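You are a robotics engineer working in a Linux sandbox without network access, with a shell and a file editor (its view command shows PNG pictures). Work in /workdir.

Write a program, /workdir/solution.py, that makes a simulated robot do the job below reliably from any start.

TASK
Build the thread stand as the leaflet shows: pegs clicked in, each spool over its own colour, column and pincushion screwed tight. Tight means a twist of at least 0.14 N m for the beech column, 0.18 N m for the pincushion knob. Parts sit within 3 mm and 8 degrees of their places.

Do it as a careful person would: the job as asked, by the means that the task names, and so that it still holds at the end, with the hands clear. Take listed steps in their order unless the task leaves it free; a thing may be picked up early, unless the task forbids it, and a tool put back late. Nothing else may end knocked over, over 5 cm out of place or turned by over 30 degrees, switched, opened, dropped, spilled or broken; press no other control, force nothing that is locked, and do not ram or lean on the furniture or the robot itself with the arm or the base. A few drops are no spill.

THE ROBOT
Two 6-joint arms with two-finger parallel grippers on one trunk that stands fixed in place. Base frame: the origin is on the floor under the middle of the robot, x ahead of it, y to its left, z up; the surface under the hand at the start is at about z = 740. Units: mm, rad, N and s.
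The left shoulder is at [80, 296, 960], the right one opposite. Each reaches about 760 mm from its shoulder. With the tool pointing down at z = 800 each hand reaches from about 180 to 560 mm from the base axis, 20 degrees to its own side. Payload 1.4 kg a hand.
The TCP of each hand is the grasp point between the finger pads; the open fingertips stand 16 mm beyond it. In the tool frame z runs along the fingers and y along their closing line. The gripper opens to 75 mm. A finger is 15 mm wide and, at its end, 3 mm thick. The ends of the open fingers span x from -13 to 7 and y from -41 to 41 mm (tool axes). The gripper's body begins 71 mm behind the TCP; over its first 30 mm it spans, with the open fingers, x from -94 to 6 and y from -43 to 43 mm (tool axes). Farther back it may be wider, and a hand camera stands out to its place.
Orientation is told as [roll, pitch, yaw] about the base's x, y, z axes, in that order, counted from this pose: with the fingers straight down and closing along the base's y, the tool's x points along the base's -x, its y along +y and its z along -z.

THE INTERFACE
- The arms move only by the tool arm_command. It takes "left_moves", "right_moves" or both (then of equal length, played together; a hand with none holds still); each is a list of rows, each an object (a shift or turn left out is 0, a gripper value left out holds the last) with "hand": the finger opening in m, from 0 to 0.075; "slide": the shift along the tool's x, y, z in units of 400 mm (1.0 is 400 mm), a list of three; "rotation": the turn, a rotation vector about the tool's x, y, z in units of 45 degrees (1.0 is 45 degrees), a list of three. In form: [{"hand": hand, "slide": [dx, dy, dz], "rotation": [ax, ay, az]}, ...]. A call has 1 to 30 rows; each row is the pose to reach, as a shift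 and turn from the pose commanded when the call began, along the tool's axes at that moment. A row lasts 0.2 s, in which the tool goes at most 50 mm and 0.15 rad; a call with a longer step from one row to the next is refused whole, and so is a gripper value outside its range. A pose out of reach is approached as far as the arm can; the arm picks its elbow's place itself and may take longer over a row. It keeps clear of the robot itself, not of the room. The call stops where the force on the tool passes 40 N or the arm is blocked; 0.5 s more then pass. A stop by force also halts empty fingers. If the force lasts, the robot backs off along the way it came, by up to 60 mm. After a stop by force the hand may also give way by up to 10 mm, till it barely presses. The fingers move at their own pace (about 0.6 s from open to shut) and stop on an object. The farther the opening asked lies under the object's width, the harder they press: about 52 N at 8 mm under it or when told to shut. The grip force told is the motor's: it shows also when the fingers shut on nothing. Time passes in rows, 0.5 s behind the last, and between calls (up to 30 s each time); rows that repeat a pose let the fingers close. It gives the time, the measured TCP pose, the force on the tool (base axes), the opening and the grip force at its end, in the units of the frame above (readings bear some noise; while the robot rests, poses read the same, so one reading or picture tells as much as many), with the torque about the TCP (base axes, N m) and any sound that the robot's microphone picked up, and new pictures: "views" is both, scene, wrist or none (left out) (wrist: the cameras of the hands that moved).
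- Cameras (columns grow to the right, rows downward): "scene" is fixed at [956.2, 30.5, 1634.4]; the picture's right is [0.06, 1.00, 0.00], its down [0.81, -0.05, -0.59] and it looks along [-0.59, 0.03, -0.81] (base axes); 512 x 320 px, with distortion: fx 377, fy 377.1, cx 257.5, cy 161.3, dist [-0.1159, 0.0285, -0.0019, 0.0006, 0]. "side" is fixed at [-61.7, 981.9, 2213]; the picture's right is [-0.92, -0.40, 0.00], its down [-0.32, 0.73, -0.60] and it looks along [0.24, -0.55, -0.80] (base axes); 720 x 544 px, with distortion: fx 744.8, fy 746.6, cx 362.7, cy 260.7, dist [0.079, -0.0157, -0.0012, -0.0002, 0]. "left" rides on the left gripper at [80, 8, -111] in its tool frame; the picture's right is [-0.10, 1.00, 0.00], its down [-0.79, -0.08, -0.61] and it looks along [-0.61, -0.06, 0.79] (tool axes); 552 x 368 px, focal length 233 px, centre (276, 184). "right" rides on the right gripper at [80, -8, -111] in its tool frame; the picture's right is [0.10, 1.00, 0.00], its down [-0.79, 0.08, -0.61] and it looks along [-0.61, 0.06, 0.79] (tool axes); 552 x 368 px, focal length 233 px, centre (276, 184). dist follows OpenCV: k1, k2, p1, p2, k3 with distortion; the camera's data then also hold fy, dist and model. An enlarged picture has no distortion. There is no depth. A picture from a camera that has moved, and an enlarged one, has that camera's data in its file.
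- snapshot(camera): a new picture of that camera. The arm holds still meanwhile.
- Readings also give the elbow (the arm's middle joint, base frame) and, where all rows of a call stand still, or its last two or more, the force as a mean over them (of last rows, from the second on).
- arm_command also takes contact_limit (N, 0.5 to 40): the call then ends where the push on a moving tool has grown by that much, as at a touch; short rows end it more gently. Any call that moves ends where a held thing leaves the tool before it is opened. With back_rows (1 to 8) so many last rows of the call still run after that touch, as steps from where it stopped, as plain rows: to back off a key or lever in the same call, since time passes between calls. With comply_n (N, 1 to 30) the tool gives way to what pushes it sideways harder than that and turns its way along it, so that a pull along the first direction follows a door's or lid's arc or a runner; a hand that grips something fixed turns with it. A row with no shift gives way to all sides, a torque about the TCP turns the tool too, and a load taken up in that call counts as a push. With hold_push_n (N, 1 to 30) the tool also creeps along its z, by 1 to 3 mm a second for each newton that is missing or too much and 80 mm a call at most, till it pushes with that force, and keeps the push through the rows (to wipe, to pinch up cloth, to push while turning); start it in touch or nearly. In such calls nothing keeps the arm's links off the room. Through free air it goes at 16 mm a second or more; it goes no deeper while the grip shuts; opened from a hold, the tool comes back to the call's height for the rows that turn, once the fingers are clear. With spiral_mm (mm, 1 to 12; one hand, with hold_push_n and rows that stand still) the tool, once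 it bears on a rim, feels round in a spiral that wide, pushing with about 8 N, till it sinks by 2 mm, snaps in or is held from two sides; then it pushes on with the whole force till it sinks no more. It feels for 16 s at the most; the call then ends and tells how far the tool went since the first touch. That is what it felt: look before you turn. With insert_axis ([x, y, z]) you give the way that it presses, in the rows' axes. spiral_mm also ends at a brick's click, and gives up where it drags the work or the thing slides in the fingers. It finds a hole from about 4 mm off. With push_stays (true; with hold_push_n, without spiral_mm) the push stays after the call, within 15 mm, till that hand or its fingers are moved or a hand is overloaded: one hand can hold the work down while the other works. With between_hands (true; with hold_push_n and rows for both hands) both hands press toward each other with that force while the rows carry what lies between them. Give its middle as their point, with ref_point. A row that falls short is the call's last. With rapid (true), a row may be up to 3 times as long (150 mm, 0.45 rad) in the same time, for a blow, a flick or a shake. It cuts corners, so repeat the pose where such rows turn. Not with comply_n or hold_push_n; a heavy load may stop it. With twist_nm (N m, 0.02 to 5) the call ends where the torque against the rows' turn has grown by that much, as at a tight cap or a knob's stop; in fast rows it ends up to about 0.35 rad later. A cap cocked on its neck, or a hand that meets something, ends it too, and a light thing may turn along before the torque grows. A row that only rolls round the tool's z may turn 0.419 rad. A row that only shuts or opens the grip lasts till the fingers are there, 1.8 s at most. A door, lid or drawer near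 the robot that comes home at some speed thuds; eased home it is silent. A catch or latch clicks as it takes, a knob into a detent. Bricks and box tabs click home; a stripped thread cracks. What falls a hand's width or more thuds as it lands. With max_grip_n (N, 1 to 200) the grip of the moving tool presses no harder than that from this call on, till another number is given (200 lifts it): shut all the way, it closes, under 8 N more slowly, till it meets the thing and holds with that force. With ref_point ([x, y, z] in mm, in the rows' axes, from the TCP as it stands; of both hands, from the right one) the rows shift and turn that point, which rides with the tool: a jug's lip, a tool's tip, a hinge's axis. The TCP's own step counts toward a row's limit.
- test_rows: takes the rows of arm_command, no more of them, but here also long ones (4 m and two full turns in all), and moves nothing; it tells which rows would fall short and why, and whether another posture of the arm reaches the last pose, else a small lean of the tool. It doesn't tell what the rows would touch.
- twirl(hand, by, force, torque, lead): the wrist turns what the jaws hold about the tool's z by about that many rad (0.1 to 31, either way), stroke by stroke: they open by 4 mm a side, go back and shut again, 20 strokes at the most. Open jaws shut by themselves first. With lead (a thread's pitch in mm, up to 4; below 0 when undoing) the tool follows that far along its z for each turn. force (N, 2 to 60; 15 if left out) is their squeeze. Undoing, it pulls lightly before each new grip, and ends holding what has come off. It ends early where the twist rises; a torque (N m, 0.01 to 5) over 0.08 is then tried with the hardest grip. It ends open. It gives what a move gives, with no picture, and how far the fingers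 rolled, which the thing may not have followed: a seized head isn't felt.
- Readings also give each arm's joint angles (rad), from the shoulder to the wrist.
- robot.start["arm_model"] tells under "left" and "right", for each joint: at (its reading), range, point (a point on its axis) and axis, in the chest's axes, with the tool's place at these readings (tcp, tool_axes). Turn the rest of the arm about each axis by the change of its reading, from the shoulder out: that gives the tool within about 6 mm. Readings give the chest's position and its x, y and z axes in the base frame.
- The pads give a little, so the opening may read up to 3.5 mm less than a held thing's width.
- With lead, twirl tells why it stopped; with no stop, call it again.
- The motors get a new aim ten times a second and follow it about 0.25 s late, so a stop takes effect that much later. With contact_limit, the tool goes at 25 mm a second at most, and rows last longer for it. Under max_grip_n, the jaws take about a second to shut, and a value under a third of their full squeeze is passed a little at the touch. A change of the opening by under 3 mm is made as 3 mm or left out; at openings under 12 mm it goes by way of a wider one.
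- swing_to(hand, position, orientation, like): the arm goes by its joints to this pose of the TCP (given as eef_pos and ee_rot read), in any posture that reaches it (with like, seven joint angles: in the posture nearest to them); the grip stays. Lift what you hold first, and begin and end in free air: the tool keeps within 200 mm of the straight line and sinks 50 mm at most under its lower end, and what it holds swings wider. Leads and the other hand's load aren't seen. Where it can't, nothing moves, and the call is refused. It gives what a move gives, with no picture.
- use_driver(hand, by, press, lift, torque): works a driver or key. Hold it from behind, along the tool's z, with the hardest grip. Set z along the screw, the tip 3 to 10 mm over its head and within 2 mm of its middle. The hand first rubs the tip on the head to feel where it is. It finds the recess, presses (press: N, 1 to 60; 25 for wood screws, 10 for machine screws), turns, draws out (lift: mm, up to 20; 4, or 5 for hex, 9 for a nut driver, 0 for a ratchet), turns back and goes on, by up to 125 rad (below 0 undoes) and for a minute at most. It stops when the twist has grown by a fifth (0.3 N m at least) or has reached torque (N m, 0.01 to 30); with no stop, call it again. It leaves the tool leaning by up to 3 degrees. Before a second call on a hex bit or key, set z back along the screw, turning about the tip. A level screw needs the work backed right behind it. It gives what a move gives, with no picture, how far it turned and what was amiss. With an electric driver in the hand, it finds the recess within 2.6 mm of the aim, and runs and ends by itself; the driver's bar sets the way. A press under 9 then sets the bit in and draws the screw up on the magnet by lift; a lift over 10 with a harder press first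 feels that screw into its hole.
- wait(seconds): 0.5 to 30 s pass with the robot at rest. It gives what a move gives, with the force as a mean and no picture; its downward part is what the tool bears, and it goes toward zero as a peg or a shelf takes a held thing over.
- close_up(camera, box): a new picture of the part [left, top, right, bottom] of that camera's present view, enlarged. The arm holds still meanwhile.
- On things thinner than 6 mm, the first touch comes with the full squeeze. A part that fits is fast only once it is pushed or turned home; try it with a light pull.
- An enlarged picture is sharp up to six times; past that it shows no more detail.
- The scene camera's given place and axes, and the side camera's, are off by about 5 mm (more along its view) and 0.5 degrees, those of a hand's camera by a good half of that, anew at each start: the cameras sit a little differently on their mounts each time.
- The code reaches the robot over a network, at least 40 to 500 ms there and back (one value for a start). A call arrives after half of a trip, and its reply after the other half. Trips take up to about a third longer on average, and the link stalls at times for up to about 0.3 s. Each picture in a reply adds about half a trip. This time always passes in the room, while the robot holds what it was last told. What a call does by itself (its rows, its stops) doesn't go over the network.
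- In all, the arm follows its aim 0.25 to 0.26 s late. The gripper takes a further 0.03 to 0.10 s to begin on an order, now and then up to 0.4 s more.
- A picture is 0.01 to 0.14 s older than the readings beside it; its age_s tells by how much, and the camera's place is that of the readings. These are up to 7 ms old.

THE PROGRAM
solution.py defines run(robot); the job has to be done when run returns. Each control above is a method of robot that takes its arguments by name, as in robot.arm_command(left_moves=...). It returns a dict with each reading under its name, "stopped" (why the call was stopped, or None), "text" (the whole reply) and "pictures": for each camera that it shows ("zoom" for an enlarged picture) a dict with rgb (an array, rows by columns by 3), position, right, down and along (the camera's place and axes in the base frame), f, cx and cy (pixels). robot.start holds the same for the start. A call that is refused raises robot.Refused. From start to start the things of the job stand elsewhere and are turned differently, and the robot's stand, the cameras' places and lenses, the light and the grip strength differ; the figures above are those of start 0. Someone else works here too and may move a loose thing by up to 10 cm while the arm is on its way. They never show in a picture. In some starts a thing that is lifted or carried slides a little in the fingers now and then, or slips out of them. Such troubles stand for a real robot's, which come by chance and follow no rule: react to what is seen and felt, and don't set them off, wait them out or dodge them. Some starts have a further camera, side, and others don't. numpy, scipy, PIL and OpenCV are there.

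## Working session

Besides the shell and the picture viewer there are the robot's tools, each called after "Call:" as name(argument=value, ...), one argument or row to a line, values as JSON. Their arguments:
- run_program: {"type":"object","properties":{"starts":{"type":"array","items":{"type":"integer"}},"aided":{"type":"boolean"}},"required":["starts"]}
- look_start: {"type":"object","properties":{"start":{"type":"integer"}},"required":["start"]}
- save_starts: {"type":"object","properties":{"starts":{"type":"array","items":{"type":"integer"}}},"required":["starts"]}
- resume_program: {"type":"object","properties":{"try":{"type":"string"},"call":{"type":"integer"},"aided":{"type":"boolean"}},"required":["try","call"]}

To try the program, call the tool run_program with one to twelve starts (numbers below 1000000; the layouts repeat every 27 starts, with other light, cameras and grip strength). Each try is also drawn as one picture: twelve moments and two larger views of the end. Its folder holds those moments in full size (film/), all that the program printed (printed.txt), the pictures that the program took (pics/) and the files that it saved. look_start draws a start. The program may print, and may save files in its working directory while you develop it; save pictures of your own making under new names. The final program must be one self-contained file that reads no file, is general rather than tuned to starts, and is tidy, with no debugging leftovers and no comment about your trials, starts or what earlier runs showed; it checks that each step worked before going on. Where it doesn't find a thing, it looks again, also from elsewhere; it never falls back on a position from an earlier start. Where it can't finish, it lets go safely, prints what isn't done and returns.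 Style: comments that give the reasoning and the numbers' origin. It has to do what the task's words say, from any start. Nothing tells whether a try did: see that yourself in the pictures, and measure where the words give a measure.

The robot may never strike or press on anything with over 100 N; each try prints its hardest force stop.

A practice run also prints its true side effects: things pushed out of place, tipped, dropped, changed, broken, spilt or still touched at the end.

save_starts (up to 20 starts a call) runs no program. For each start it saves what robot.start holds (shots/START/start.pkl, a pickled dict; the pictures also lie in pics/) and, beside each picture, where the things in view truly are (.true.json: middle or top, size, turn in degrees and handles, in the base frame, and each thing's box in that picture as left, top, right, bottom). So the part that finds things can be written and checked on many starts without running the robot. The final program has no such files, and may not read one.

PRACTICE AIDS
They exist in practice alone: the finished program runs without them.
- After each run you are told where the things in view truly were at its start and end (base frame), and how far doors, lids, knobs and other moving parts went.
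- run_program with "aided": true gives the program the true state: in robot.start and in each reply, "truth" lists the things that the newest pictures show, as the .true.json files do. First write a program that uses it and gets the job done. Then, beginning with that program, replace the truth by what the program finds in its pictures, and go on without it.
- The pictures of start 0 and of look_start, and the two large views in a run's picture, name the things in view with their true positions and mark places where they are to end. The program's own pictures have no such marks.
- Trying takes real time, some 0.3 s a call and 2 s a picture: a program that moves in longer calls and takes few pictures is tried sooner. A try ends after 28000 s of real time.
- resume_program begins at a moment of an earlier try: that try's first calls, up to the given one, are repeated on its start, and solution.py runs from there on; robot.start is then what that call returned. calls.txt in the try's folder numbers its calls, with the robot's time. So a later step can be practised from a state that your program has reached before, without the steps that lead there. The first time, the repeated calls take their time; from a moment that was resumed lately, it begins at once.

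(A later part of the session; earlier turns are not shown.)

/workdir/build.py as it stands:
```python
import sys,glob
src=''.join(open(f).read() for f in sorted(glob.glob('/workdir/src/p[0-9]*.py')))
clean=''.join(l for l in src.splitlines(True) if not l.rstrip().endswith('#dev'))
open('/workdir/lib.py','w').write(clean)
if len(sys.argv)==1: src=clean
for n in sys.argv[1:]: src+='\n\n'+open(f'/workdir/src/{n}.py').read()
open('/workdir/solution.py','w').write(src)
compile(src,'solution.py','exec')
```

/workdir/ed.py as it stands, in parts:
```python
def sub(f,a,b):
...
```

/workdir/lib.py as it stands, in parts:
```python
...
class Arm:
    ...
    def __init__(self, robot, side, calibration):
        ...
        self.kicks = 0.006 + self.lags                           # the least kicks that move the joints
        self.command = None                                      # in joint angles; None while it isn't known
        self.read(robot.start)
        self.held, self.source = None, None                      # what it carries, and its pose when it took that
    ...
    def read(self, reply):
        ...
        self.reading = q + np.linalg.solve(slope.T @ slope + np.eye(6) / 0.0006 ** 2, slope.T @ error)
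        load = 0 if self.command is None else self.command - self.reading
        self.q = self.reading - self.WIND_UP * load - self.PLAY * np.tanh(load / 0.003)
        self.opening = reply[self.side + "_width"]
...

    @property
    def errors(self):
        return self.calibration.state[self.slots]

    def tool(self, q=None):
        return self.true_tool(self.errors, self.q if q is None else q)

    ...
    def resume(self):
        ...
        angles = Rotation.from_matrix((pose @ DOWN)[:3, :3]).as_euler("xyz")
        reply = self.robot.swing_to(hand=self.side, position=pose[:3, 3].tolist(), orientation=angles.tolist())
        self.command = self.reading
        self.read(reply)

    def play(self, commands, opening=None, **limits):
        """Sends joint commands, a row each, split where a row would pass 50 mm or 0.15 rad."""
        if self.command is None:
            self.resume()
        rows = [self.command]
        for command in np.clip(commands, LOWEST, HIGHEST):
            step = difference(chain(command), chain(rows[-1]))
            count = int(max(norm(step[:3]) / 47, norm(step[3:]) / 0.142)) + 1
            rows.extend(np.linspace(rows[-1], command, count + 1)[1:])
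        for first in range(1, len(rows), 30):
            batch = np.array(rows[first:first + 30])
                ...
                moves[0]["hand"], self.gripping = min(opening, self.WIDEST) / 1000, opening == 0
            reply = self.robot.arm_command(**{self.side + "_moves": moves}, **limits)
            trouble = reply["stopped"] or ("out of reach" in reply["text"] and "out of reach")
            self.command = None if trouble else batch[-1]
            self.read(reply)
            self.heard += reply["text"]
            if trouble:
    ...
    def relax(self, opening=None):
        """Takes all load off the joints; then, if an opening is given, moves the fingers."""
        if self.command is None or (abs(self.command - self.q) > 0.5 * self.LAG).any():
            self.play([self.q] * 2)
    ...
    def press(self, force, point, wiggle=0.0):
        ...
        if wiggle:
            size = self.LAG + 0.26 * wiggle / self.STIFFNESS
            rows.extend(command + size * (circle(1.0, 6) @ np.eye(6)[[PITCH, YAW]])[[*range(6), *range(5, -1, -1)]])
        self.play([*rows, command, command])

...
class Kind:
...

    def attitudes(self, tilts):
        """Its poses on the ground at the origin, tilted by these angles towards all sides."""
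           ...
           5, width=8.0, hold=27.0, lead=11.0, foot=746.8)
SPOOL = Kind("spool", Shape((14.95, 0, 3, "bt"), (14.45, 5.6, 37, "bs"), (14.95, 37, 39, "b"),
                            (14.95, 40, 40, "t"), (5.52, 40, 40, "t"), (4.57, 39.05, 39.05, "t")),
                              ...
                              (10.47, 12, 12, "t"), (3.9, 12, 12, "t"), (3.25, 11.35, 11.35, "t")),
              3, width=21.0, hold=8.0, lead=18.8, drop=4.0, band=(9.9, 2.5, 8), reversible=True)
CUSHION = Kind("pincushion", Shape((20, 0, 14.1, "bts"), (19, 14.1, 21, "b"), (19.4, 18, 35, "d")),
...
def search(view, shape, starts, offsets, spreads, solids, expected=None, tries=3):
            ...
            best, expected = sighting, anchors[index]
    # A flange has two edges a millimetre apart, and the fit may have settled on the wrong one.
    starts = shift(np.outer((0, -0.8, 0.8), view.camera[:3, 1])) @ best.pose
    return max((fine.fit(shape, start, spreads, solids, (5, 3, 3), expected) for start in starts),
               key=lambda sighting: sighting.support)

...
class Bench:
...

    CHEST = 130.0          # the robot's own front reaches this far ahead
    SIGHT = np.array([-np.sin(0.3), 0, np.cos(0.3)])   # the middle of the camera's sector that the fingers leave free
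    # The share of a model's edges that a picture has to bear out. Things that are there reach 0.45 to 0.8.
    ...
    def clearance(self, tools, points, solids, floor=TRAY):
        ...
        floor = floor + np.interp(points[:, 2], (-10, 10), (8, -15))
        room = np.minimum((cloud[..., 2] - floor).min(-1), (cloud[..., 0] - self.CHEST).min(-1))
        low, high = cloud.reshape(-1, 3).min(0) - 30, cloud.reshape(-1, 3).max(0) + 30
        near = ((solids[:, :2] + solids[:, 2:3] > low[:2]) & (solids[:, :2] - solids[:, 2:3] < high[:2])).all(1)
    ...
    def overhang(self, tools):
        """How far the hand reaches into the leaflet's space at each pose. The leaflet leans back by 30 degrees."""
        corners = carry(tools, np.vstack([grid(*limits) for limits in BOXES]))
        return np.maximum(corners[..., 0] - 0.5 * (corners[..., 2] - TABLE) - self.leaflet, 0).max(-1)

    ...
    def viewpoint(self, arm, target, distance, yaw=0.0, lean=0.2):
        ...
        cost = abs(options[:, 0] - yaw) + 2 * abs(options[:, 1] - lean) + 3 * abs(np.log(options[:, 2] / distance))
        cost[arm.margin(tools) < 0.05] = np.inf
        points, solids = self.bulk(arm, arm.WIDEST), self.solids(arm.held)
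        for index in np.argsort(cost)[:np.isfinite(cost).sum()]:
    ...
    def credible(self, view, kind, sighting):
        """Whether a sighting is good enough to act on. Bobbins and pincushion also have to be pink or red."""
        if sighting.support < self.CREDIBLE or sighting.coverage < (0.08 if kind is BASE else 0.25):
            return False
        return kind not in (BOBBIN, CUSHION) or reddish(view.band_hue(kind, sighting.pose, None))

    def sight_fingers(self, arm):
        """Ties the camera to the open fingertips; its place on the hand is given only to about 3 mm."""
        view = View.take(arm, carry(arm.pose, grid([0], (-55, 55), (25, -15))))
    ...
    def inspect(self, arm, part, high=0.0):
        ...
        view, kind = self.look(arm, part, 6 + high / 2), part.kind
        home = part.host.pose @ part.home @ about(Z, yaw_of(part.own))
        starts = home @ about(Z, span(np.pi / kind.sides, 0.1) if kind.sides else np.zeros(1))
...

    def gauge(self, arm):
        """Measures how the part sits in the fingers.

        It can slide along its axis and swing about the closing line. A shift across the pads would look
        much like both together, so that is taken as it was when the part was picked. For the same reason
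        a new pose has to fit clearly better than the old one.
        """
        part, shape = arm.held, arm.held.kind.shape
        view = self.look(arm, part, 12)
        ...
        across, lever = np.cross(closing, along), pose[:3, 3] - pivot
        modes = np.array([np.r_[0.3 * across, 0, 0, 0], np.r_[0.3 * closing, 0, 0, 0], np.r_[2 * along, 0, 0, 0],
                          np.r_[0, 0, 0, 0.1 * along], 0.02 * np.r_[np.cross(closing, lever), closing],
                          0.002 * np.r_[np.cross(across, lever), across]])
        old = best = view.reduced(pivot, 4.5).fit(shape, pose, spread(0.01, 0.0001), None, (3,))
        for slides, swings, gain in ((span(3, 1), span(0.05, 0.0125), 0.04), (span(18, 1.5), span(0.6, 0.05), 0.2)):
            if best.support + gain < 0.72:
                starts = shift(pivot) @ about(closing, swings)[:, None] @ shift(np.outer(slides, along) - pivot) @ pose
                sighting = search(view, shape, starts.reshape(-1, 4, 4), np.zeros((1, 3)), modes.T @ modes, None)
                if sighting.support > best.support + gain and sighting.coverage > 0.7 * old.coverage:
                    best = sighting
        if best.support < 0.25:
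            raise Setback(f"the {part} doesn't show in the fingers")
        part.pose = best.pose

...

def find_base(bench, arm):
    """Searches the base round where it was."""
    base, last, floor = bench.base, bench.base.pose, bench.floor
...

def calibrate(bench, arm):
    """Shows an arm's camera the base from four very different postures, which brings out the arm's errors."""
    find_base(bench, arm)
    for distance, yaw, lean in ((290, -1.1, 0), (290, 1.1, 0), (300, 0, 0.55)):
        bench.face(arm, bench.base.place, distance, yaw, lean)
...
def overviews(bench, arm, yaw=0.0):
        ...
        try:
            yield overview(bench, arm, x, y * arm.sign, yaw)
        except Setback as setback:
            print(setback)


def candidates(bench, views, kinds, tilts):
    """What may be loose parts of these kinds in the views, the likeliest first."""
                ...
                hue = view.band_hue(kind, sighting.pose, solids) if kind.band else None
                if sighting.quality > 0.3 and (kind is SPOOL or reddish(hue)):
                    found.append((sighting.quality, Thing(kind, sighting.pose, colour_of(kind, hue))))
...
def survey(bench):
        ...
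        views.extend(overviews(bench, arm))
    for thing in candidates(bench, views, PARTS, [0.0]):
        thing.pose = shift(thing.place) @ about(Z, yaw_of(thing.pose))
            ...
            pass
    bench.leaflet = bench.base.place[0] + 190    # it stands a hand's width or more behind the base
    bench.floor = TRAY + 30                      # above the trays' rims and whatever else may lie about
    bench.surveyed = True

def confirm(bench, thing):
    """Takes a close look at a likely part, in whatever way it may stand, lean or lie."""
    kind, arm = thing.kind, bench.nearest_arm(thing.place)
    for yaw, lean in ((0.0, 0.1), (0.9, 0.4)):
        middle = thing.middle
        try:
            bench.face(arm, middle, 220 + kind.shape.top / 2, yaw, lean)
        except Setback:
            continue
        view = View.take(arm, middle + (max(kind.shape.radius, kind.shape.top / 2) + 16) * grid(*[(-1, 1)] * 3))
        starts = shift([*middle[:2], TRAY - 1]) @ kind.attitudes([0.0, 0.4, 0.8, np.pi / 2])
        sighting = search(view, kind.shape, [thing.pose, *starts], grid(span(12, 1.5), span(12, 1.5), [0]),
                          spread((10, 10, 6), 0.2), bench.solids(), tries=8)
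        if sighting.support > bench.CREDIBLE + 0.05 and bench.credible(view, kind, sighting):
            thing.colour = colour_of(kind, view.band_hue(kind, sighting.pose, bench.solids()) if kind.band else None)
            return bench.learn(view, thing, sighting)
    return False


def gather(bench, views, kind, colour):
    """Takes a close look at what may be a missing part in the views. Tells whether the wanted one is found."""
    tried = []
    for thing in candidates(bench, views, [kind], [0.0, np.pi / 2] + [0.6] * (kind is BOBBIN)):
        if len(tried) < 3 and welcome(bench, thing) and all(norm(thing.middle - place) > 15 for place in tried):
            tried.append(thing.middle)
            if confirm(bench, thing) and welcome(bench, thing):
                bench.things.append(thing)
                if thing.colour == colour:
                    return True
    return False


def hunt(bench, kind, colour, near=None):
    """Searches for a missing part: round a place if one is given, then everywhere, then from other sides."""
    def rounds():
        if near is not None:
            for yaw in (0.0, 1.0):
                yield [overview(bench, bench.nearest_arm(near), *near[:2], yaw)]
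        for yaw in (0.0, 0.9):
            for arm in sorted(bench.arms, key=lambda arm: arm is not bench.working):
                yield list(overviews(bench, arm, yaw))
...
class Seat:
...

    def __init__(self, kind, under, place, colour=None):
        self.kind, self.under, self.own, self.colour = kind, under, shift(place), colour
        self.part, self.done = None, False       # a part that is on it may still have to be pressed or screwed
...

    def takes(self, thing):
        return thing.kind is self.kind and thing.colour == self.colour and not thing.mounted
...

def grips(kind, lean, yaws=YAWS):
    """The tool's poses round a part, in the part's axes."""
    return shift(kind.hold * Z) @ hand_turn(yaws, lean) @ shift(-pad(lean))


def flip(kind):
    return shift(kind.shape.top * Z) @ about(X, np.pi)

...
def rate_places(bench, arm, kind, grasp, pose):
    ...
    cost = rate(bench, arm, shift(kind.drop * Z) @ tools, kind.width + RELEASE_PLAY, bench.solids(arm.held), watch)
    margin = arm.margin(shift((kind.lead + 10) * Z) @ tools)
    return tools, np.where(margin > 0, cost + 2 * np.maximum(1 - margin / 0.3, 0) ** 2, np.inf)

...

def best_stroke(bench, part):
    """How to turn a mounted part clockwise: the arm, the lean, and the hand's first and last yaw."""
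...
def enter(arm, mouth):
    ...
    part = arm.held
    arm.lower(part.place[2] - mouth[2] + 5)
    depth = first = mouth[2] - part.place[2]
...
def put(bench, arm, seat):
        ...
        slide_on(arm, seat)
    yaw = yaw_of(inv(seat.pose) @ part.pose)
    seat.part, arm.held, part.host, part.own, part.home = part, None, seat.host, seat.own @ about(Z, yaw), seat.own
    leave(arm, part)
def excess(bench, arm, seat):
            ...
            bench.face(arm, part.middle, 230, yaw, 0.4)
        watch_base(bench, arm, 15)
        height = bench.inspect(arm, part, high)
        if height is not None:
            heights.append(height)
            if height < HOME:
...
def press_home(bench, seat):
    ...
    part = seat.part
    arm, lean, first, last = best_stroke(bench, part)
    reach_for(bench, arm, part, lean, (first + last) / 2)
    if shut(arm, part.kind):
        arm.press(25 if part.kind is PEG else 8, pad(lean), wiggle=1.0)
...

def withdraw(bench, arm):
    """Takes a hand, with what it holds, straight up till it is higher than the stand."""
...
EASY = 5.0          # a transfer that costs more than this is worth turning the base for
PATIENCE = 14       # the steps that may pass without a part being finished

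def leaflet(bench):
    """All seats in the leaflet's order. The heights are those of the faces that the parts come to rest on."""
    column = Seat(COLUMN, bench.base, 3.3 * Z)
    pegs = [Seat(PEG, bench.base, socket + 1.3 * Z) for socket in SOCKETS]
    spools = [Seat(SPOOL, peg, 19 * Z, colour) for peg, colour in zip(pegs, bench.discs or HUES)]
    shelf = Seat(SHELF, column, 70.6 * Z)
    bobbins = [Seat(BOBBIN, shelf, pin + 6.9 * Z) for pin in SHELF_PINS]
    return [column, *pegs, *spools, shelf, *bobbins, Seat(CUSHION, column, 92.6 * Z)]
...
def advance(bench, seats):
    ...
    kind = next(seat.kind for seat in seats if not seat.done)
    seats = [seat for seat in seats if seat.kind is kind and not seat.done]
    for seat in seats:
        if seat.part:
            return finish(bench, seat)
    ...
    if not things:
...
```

```bash
cd /workdir && cat > e.py <<'E'
from ed import *
# --- arm
sub('p2','''        self.command = None                                      # in joint angles; None while it isn't known
''','''        self.command, self.adrift = None, True                   # in joint angles; adrift while it is only a guess
''')
sub('p2','''        load = 0 if self.command is None else self.command - self.reading
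''','''        self.command = self.reading if self.command is None else self.command
        load = self.command - self.reading
''')
between('p2','        reply = self.robot.swing_to(','        rows = [self.command]','''        try:
            reply = self.robot.swing_to(hand=self.side, position=pose[:3, 3].tolist(), orientation=angles.tolist())
        except self.robot.Refused:                # too near the robot's body; the guess will do to get away
            note("      resume refused")  #dev
            return
        self.command, self.adrift = self.reading, False
        self.read(reply)

    def play(self, commands, opening=None):
        """Sends joint commands, a row each, split where a row would pass 50 mm or 0.15 rad."""
        if self.adrift:
            self.resume()
        before = self.q  #dev
''')
sub('p2','"_moves": moves}, **limits)','"_moves": moves})')
sub('p2','''            self.command = None if trouble else batch[-1]
            self.read(reply)
''','''            self.command, self.adrift = (None, True) if trouble else (batch[-1], self.adrift)
            self.read(reply)
            played(self, before, batch)  #dev
''')
sub('p2','if self.command is None or (abs(','if self.adrift or (abs(')
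between('p2','            size = self.LAG + 0.26','        self.play([*rows, command, command])','''            # Once round, once back, and then fading, so that a wrist that is free ends where it began.
            ring = (circle(1.0, 6) @ np.eye(6)[[PITCH, YAW]])[[*range(6), *range(5, -1, -1), 4, 2, 0, 4, 2, 0]]
            sizes = np.outer(np.r_[np.ones(12), np.linspace(0.95, 0.55, 6)], self.LAG + 0.26 * wiggle / self.STIFFNESS)
            rows.extend(command + sizes * ring)
''')
# --- parts
sub('p3','''(14.45, 5.6, 37, "bs")''','''(14.48, 5.8, 37, "bs")''')
sub('p3','width=21.0, hold=8.0','width=21.0, hold=6.0')
sub('p3','''    def attitudes(self, tilts):''','''    def least_turn(self, angle):
        """The least turn that looks the same on it as this one."""
        return np.angle(np.exp(1j * self.sides * angle)) / max(self.sides, 1)

    def attitudes(self, tilts):''')
# --- bench
sub('p5','''    CHEST = 130.0          # the robot's own front reaches this far ahead
''','''    CHEST, LEDGE = 130.0, (165.0, 875.0)     # how far ahead the robot's own front reaches; and its ledge, and how high
''')
sub('p5','''        room = np.minimum((cloud[..., 2] - floor).min(-1), (cloud[..., 0] - self.CHEST).min(-1))
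''','''        room = np.min([cloud[..., 2] - floor, cloud[..., 0] - self.CHEST, (cloud[..., ::2] - self.LEDGE).max(-1)], (0, -1))
''')
sub('p5','''        cost[arm.margin(tools) < 0.05] = np.inf
''','''        cost[(arm.margin(tools) < 0.05) | (self.overhang(tools) > 0)] = np.inf
''')
sub('p5','''        corners = carry(tools, np.vstack([grid(*limits) for limits in BOXES]))
        return np.maximum(corners[..., 0] - 0.5 * (corners[..., 2] - TABLE) - self.leaflet, 0).max(-1)''',
'''        corners = carry(tools, np.vstack([grid(*limits) for limits in BOXES] + [pad(0)]))
        return np.maximum(corners[..., 0] - 0.5 * (corners[..., 2] - TABLE) - self.leaflet, 0).max(-1)''')
between('p5','        """Whether a sighting is good enough','        return kind not in (BOBBIN','''        """Whether a sighting is good enough to act on. Bobbins and pincushion also have to be pink or red."""
        if kind is BASE:
            # Each part on it adds its own play, so right and wrong fits alike score less as the stand grows.
            return sighting.support > max(0.46 - 0.014 * len(self.stand), 0.25) and sighting.coverage > 0.08
        if sighting.support < self.CREDIBLE or sighting.coverage < 0.25:
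            return False
''')
between('p5','        home = part.host.pose @ part.home','    def gauge','''        home = part.host.pose @ shift(part.home[:3, 3]) @ about(Z, yaw_of(part.own))
        starts = home @ about(Z, span(np.pi / kind.sides, 0.1) if kind.sides else np.zeros(1))
        ray = (part.middle - view.eye) / norm(part.middle - view.eye)
        sighting = search(view, kind.shape, starts, grid(span(3, 1), span(3, 1), np.arange(0, high + 1, 1.5)),
                          spread((1, 1, 0.7 + high), (0.02, 0.02, 1)) + np.pad(np.outer(5 * ray, 5 * ray), (0, 3)),
                          self.solids(part), home)
        seen(view, "inspect", part, sighting)  #dev
        # The picture leaves the distance in doubt by about 1.5 mm. That the part is on its pin, within
        # 0.6 mm as a rule, narrows this down; and if it is home, its seat's height settles it.
        offset = (sighting.pose - home)[:3, 3]
        likely = offset - ray * (offset[:2] @ ray[:2]) / (ray[:2] @ ray[:2] + (0.6 / 1.5) ** 2)
        if sighting.support < self.CREDIBLE - 0.05 or sighting.coverage < 0.15 or norm(likely[:2]) > 4:
            return None
        if not kind.twist:
            part.pose = shift(-ray * offset[2] / ray[2] if likely[2] < HOME else likely - offset) @ sighting.pose
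        return likely[2]

''')
between('p5','        It can slide along its axis and swing','        part, shape = arm.held','''        It can slide along its axis and swing about the closing line. A shift across the pads would look
        much like both together, so that is allowed only where nothing else fits. For the same reason
        a new pose has to fit clearly better than the old one.
        """
''')
between('p5','        modes = np.array([np.r_[0.3 * across','                if sighting.support > best.support + gain','''        old = best = view.reduced(pivot, 4.5).fit(shape, pose, spread(0.01, 0.0001), None, (3,))
        for slides, swings, aside, gain in ((span(3, 1), span(0.05, 0.0125), 0.3, 0.04),
                                            (span(18, 1.5), span(0.6, 0.05), 3.0, 0.18)):
            if best.support + gain < 0.7:
                modes = np.array([np.r_[aside * across, 0, 0, 0], np.r_[0.3 * closing, 0, 0, 0], np.r_[2 * along, 0, 0, 0],
                                  np.r_[0, 0, 0, 0.1 * along], 0.02 * np.r_[np.cross(closing, lever), closing],
                                  0.002 * np.r_[np.cross(across, lever), across]])
                starts = shift(pivot) @ about(closing, swings)[:, None] @ shift(np.outer(slides, along) - pivot) @ pose
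                sighting = search(view, shape, starts.reshape(-1, 4, 4), np.zeros((1, 3)), modes.T @ modes, None)
''')
# --- vision: also try other distances
sub('p4','''    # A flange has two edges a millimetre apart, and the fit may have settled on the wrong one.
    starts = shift(np.outer((0, -0.8, 0.8), view.camera[:3, 1])) @ best.pose
''','''    # A flange has two edges a millimetre apart, and the fit may have settled on the wrong one.
    ray = best.pose[:3, 3] - view.eye
    starts = shift(np.vstack([np.outer((0, -0.8, 0.8), view.camera[:3, 1]), np.outer((-2, 2), ray / norm(ray))])) @ best.pose
''')
# --- finding
sub('p6','''    find_base(bench, arm)
    for distance, yaw, lean in ((290''','''    find_base(bench, arm)
    for distance, yaw, lean in ((290''')
sub('p6','''        try:
            yield overview(bench, arm, x, y * arm.sign, yaw)
''','''        try:
            if x < bench.leaflet + 50:
                yield overview(bench, arm, x, y * arm.sign, yaw)
''')
sub('p6','def candidates(bench, views, kinds, tilts):','def candidates(bench, views, kinds, tilts, least):')
sub('p6','''                if sighting.quality > 0.3 and (kind is SPOOL or reddish(hue)):''','''                # The leaflet's pictures look like parts, too.
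                if sighting.quality > least and (kind is SPOOL or reddish(hue)) and sighting.pose[0, 3] < bench.leaflet + 80:''')
sub('p6','''        calibrate(bench, arm)
        views.extend''','''        calibrate(bench, arm)
        if np.isinf(bench.leaflet):
            bench.leaflet = bench.base.place[0] + 190      # it stands a hand's width or more behind the base
        views.extend''')
sub('p6','''    bench.leaflet = bench.base.place[0] + 190    # it stands a hand's width or more behind the base
''','')
sub('p6','bench.floor = TRAY + 30                      #','bench.floor = TRAY + 30                                #')
sub('p6','candidates(bench, views, PARTS, [0.0]):','candidates(bench, views, PARTS, [0.0], bench.CREDIBLE + 0.06):')
between('p6','def confirm','def hunt','''def confirm(bench, thing):
    """Takes close looks at a likely part, in whatever way it may stand, lean or lie. Two of them have to agree."""
    kind, arm, sighted = thing.kind, bench.nearest_arm(thing.place), False
    for yaw, lean in ((0.0, 0.15), (0.9, 0.4), (-0.9, 0.3)):
        middle = thing.middle
        try:
            bench.face(arm, middle, 220 + kind.shape.top / 2, yaw, lean)
        except Setback:
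            continue
        if sighted and bench.spot(arm, thing, 8):
            return True
        view = View.take(arm, middle + (max(kind.shape.radius, kind.shape.top / 2) + 16) * grid(*[(-1, 1)] * 3))
        starts = shift([*middle[:2], TRAY - 1]) @ kind.attitudes([0.0, 0.4, 0.8, np.pi / 2])
        sighting = search(view, kind.shape, [thing.pose, *starts], grid(span(12, 1.5), span(12, 1.5), [0]),
                          spread((10, 10, 6), 0.2), bench.solids(), tries=8)
        seen(view, "confirm", thing, sighting)  #dev
        if sighting.support > bench.CREDIBLE + 0.05 and bench.credible(view, kind, sighting):
            thing.colour = colour_of(kind, view.band_hue(kind, sighting.pose, bench.solids()) if kind.band else None)
            sighted = bench.learn(view, thing, sighting)
        elif yaw and not sighted:
            break
    return False


def gather(bench, views, kind, colour):
    """Takes a close look at what may be a missing part in the views. Tells whether one that is wanted is found."""
    for tilts in ([0.0], [np.pi / 2] + [0.6] * (kind is BOBBIN)):
        tried = []
        for thing in candidates(bench, views, [kind], tilts, bench.CREDIBLE - 0.1):
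            if len(tried) < 3 and welcome(bench, thing) and all(norm(thing.middle - place) > 15 for place in tried):
                tried.append(thing.middle)
                if confirm(bench, thing) and welcome(bench, thing):
                    bench.things.append(thing)
                    note("hunted", thing, thing.place, np.degrees(tilt_of(thing.pose)), truth_of(bench, thing))  #dev
                    if colour in (None, thing.colour):
                        return True
    return False


''')
# --- planning
sub('p7','''    def __init__(self, kind, under, place, colour=None):
        self.kind, self.under, self.own, self.colour = kind, under, shift(place), colour''','''    def __init__(self, kind, under, place, colour=None, yaw=0.0):
        self.kind, self.under, self.own, self.colour = kind, under, shift(place) @ about(Z, yaw), colour''')
sub('p7','''    def takes(self, thing):''','''    @property
    def skew(self):
        """How far its part is turned from the way it is to stand."""
        return self.kind.least_turn(yaw_of(inv(self.pose) @ self.part.pose))

    def takes(self, thing):''')
between('p7','def grips','def flip','''def grips(kind, lean, yaws=YAWS):
    """The tool's poses round a part, in the part's axes. The fingertips' corners stay above its foot."""
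    corners = carry(hand_turn(0.0, lean), grid((FINGER_FRONT[0], FINGER_BACK), [0], FINGER_Z[:1]) - pad(lean))
    return shift(max(kind.hold, 1 - corners[:, 2].min()) * Z) @ hand_turn(yaws, lean) @ shift(-pad(lean))


''')
sub('p7','''    margin = arm.margin(shift((kind.lead + 10) * Z) @ tools)
''','''    cost += 2 * abs(kind.least_turn(YAWS))
    margin = arm.margin(shift((kind.lead + 10) * Z) @ tools)
''')
sub('p7','def best_stroke(','''def best_grip(bench, part, angle=0.0):
    """How to grip a mounted part so that it can be turned by an angle: the arm, the lean and the hand's yaw."""
    ways = []
    for arm in bench.free_arms:
        for lean in LEANS:
            tools, turned = (shift(part.place) @ grips(part.kind, lean, yaws) for yaws in (YAWS, YAWS + angle))
            cost = rate(bench, arm, tools, part.kind.width + RELEASE_PLAY, bench.solids(part), part.place[None] + 200 * Z)
            cost[(arm.margin(turned) < 0) | (abs(arm.joints(turned) - arm.joints(tools))[:, ROLL] > 2)] = np.inf
            ways.append((cost.min() + lean_cost(lean) + 0.3 * (arm is not bench.working), arm, lean, YAWS[cost.argmin()]))
    cost, *way = min(ways, key=lambda way: way[0])
    if np.isinf(cost):
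        raise Setback(f"no hand can grip the {part}")
    return way


def best_stroke(''')
# --- skills
sub('p8','arm.lower(part.place[2] - mouth[2] + 5)','arm.lower(part.place[2] - mouth[2] + min(part.kind.lead / 2.2, 8))')
sub('p8','''        watch_base(bench, arm, 15)
        height = bench.inspect''','''        watch_base(bench, arm, 15)
        if seat.host.kind is SHELF:                  # it may have spun
            bench.inspect(arm, seat.host)
        height = bench.inspect''')
sub('p8','yaw = yaw_of(inv(seat.pose) @ part.pose)\n','yaw = kind.least_turn(yaw_of(inv(seat.pose) @ part.pose))\n')
sub('p8','''    arm, lean, first, last = best_stroke(bench, part)
    reach_for(bench, arm, part, lean, (first + last) / 2)
''','''    arm, lean, yaw = best_grip(bench, part)
    reach_for(bench, arm, part, lean, yaw)
''')
sub('p8','def withdraw(','''def true_up(bench, seat):
    """Turns the shelf, which spins freely on the column, till its pins stand as the leaflet shows them."""
    shelf = seat.part
    arm, lean, yaw = best_grip(bench, shelf, -seat.skew)
    reach_for(bench, arm, shelf, lean, yaw)
    if shut(arm, SHELF):
        watch_base(bench, arm)
        bench.inspect(arm, shelf)
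        axis = shift(shelf.place)
        turns = axis @ about(Z, -seat.skew * ease(8)) @ inv(axis)
        arm.glide(arm.joints(turns @ arm.pose), free=False)
        shelf.pose = turns[-1] @ shelf.pose
    leave(arm, shelf)
    watch_base(bench, arm)
    bench.inspect(arm, shelf)
    note("   trued", np.degrees(seat.skew))  #dev


def withdraw(''')
# --- job
sub('p9','''    column = Seat(COLUMN, bench.base, 3.3 * Z)
''','''    colours = bench.discs or list(HUES)
    column = Seat(COLUMN, bench.base, 3.3 * Z)
''')
sub('p9','zip(pegs, bench.discs or HUES)]','zip(pegs, colours)]')
sub('p9','''    shelf = Seat(SHELF, column, 70.6 * Z)
''','''    # In the leaflet's view from above, one of the shelf's pins is opposite the red spool.
    shelf = Seat(SHELF, column, 70.6 * Z, yaw=np.pi + 2 * np.pi / 5 * colours.index("red"))
''')
sub('p9','''    seats = [seat for seat in seats if seat.kind is kind and not seat.done]
    for seat in seats:
        if seat.part:
            return finish(bench, seat)
''','''    shelf = next(seat for seat in seats if seat.kind is SHELF)
    seats = [seat for seat in seats if seat.kind is kind and not seat.done]
    for seat in seats:
        if seat.part:
            return finish(bench, seat)
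    if kind is CUSHION and abs(shelf.skew) > SKEW and not bench.working.held:
        note("true up", np.degrees(shelf.skew))  #dev
        return true_up(bench, shelf)
''')
sub('p9','''PATIENCE = 14 ''','''SKEW = 0.06         # the shelf is left turned by no more than this: less than half of the 8 degrees allowed
PATIENCE = 14 ''')
s=open('src/dev.py').read()
s=s.replace("def watch(bench)","""import sys
_plays = open('plays.txt', 'w')
def played(arm, before, batch):
    f = lambda v: ' '.join('%.1f' % x for x in v)
    print(DEV['robot'].n, arm.side[0], sys._getframe(2).f_code.co_name, sys._getframe(3).f_code.co_name, len(batch), f(1e3 * before), '|', f(1e3 * (batch[-1] - before)), '|', f(1e3 * (arm.q - before)), '|', f(arm.force), file=_plays, flush=True)
_said = []
def print(*a, _print=print, **k):
    if not k:
        note('PRINT', *a)
        if a in _said or str(a[0]).endswith('is on.'): return
        _said.append(a)
    _print(*a, **k)
def watch(bench)""")
open('src/dev.py','w').write(s)
E
python3 e.py; python3 build.py dev; python3 mock.py 0 12 2>&1 | tail -8 | cut -c1-400 & python3 mock.py 3 7 2>&1 | tail -8 | cut -c1-400; wait
```

```text
3 t=1094 calls 362 cpu 14 n17 coL20 (0.0) [L20:150] peR40 (0.6) peL30 (0.4) peL20 (0.3) peL10 (0.2) peL0 (0.3) spR30 (1.6) spR30 (0.0) spR30 (0.0) spR10 (0.3) spR10 (0.1) shL30 (0.0) boR30 (1.7) boR20 (1.9) boR20 (1.7) piR20 (0.5) [R30:130] <The thread stand is built.>
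7 t=1123 calls 370 cpu 17 n17 coL0 (0.0) [L0:171] peL0 (0.3) peL0 (0.2) peL0 (0.1) peL0 (0.1) peL0 (0.1) spR10 (0.0) spR20 (0.0) spR20 (0.0) spR0 (0.2) spR0 (0.1) shL10 (0.0) boR10 (1.9) boR10 (1.7) boR10 (1.7) piR10 (0.1) [R10:171] <The thread stand is built.>
0 t=1152 calls 382 cpu 16 n17 coL10 (0.0) [L0:171] peL10 (0.2) peL10 (0.2) peL0 (0.3) peL0 (0.1) peL0 (0.1) spR30 (1.6) spL20 (0.0) spR20 (0.0) spR20 (0.0) spR10 (0.0) shL10 (0.1) boL20 (1.7) boR30 (1.7) boR20 (1.7) piR30 (0.0) [L0:171] <The thread stand is built.>
12 t=1145 calls 377 cpu 16 n17 coL0 (0.0) [L0:171] peL0 (0.2) peL0 (0.2) peL0 (0.1) peL0 (0.1) peL0 (0.1) spR10 (0.0) spR10 (0.0) spR0 (0.0) spR0 (0.0) spR0 (0.0) shL10 (0.1) boR10 (1.7) boR0 (1.5) boR-20 (1.8) piR0 (0.2) [R0:171] <The thread stand is built.>
```

```bash
cd /workdir && python3 build.py dev && wc -l src/p*.py solution.py
```

```text
   172 src/p1_geometry.py
   303 src/p2_arm.py
   287 src/p3_parts.py
   225 src/p4_vision.py
   278 src/p5_bench.py
   179 src/p6_find.py
   195 src/p7_plan.py
   350 src/p8_skills.py
   164 src/p9_job.py
  2224 solution.py
  4377 total
```

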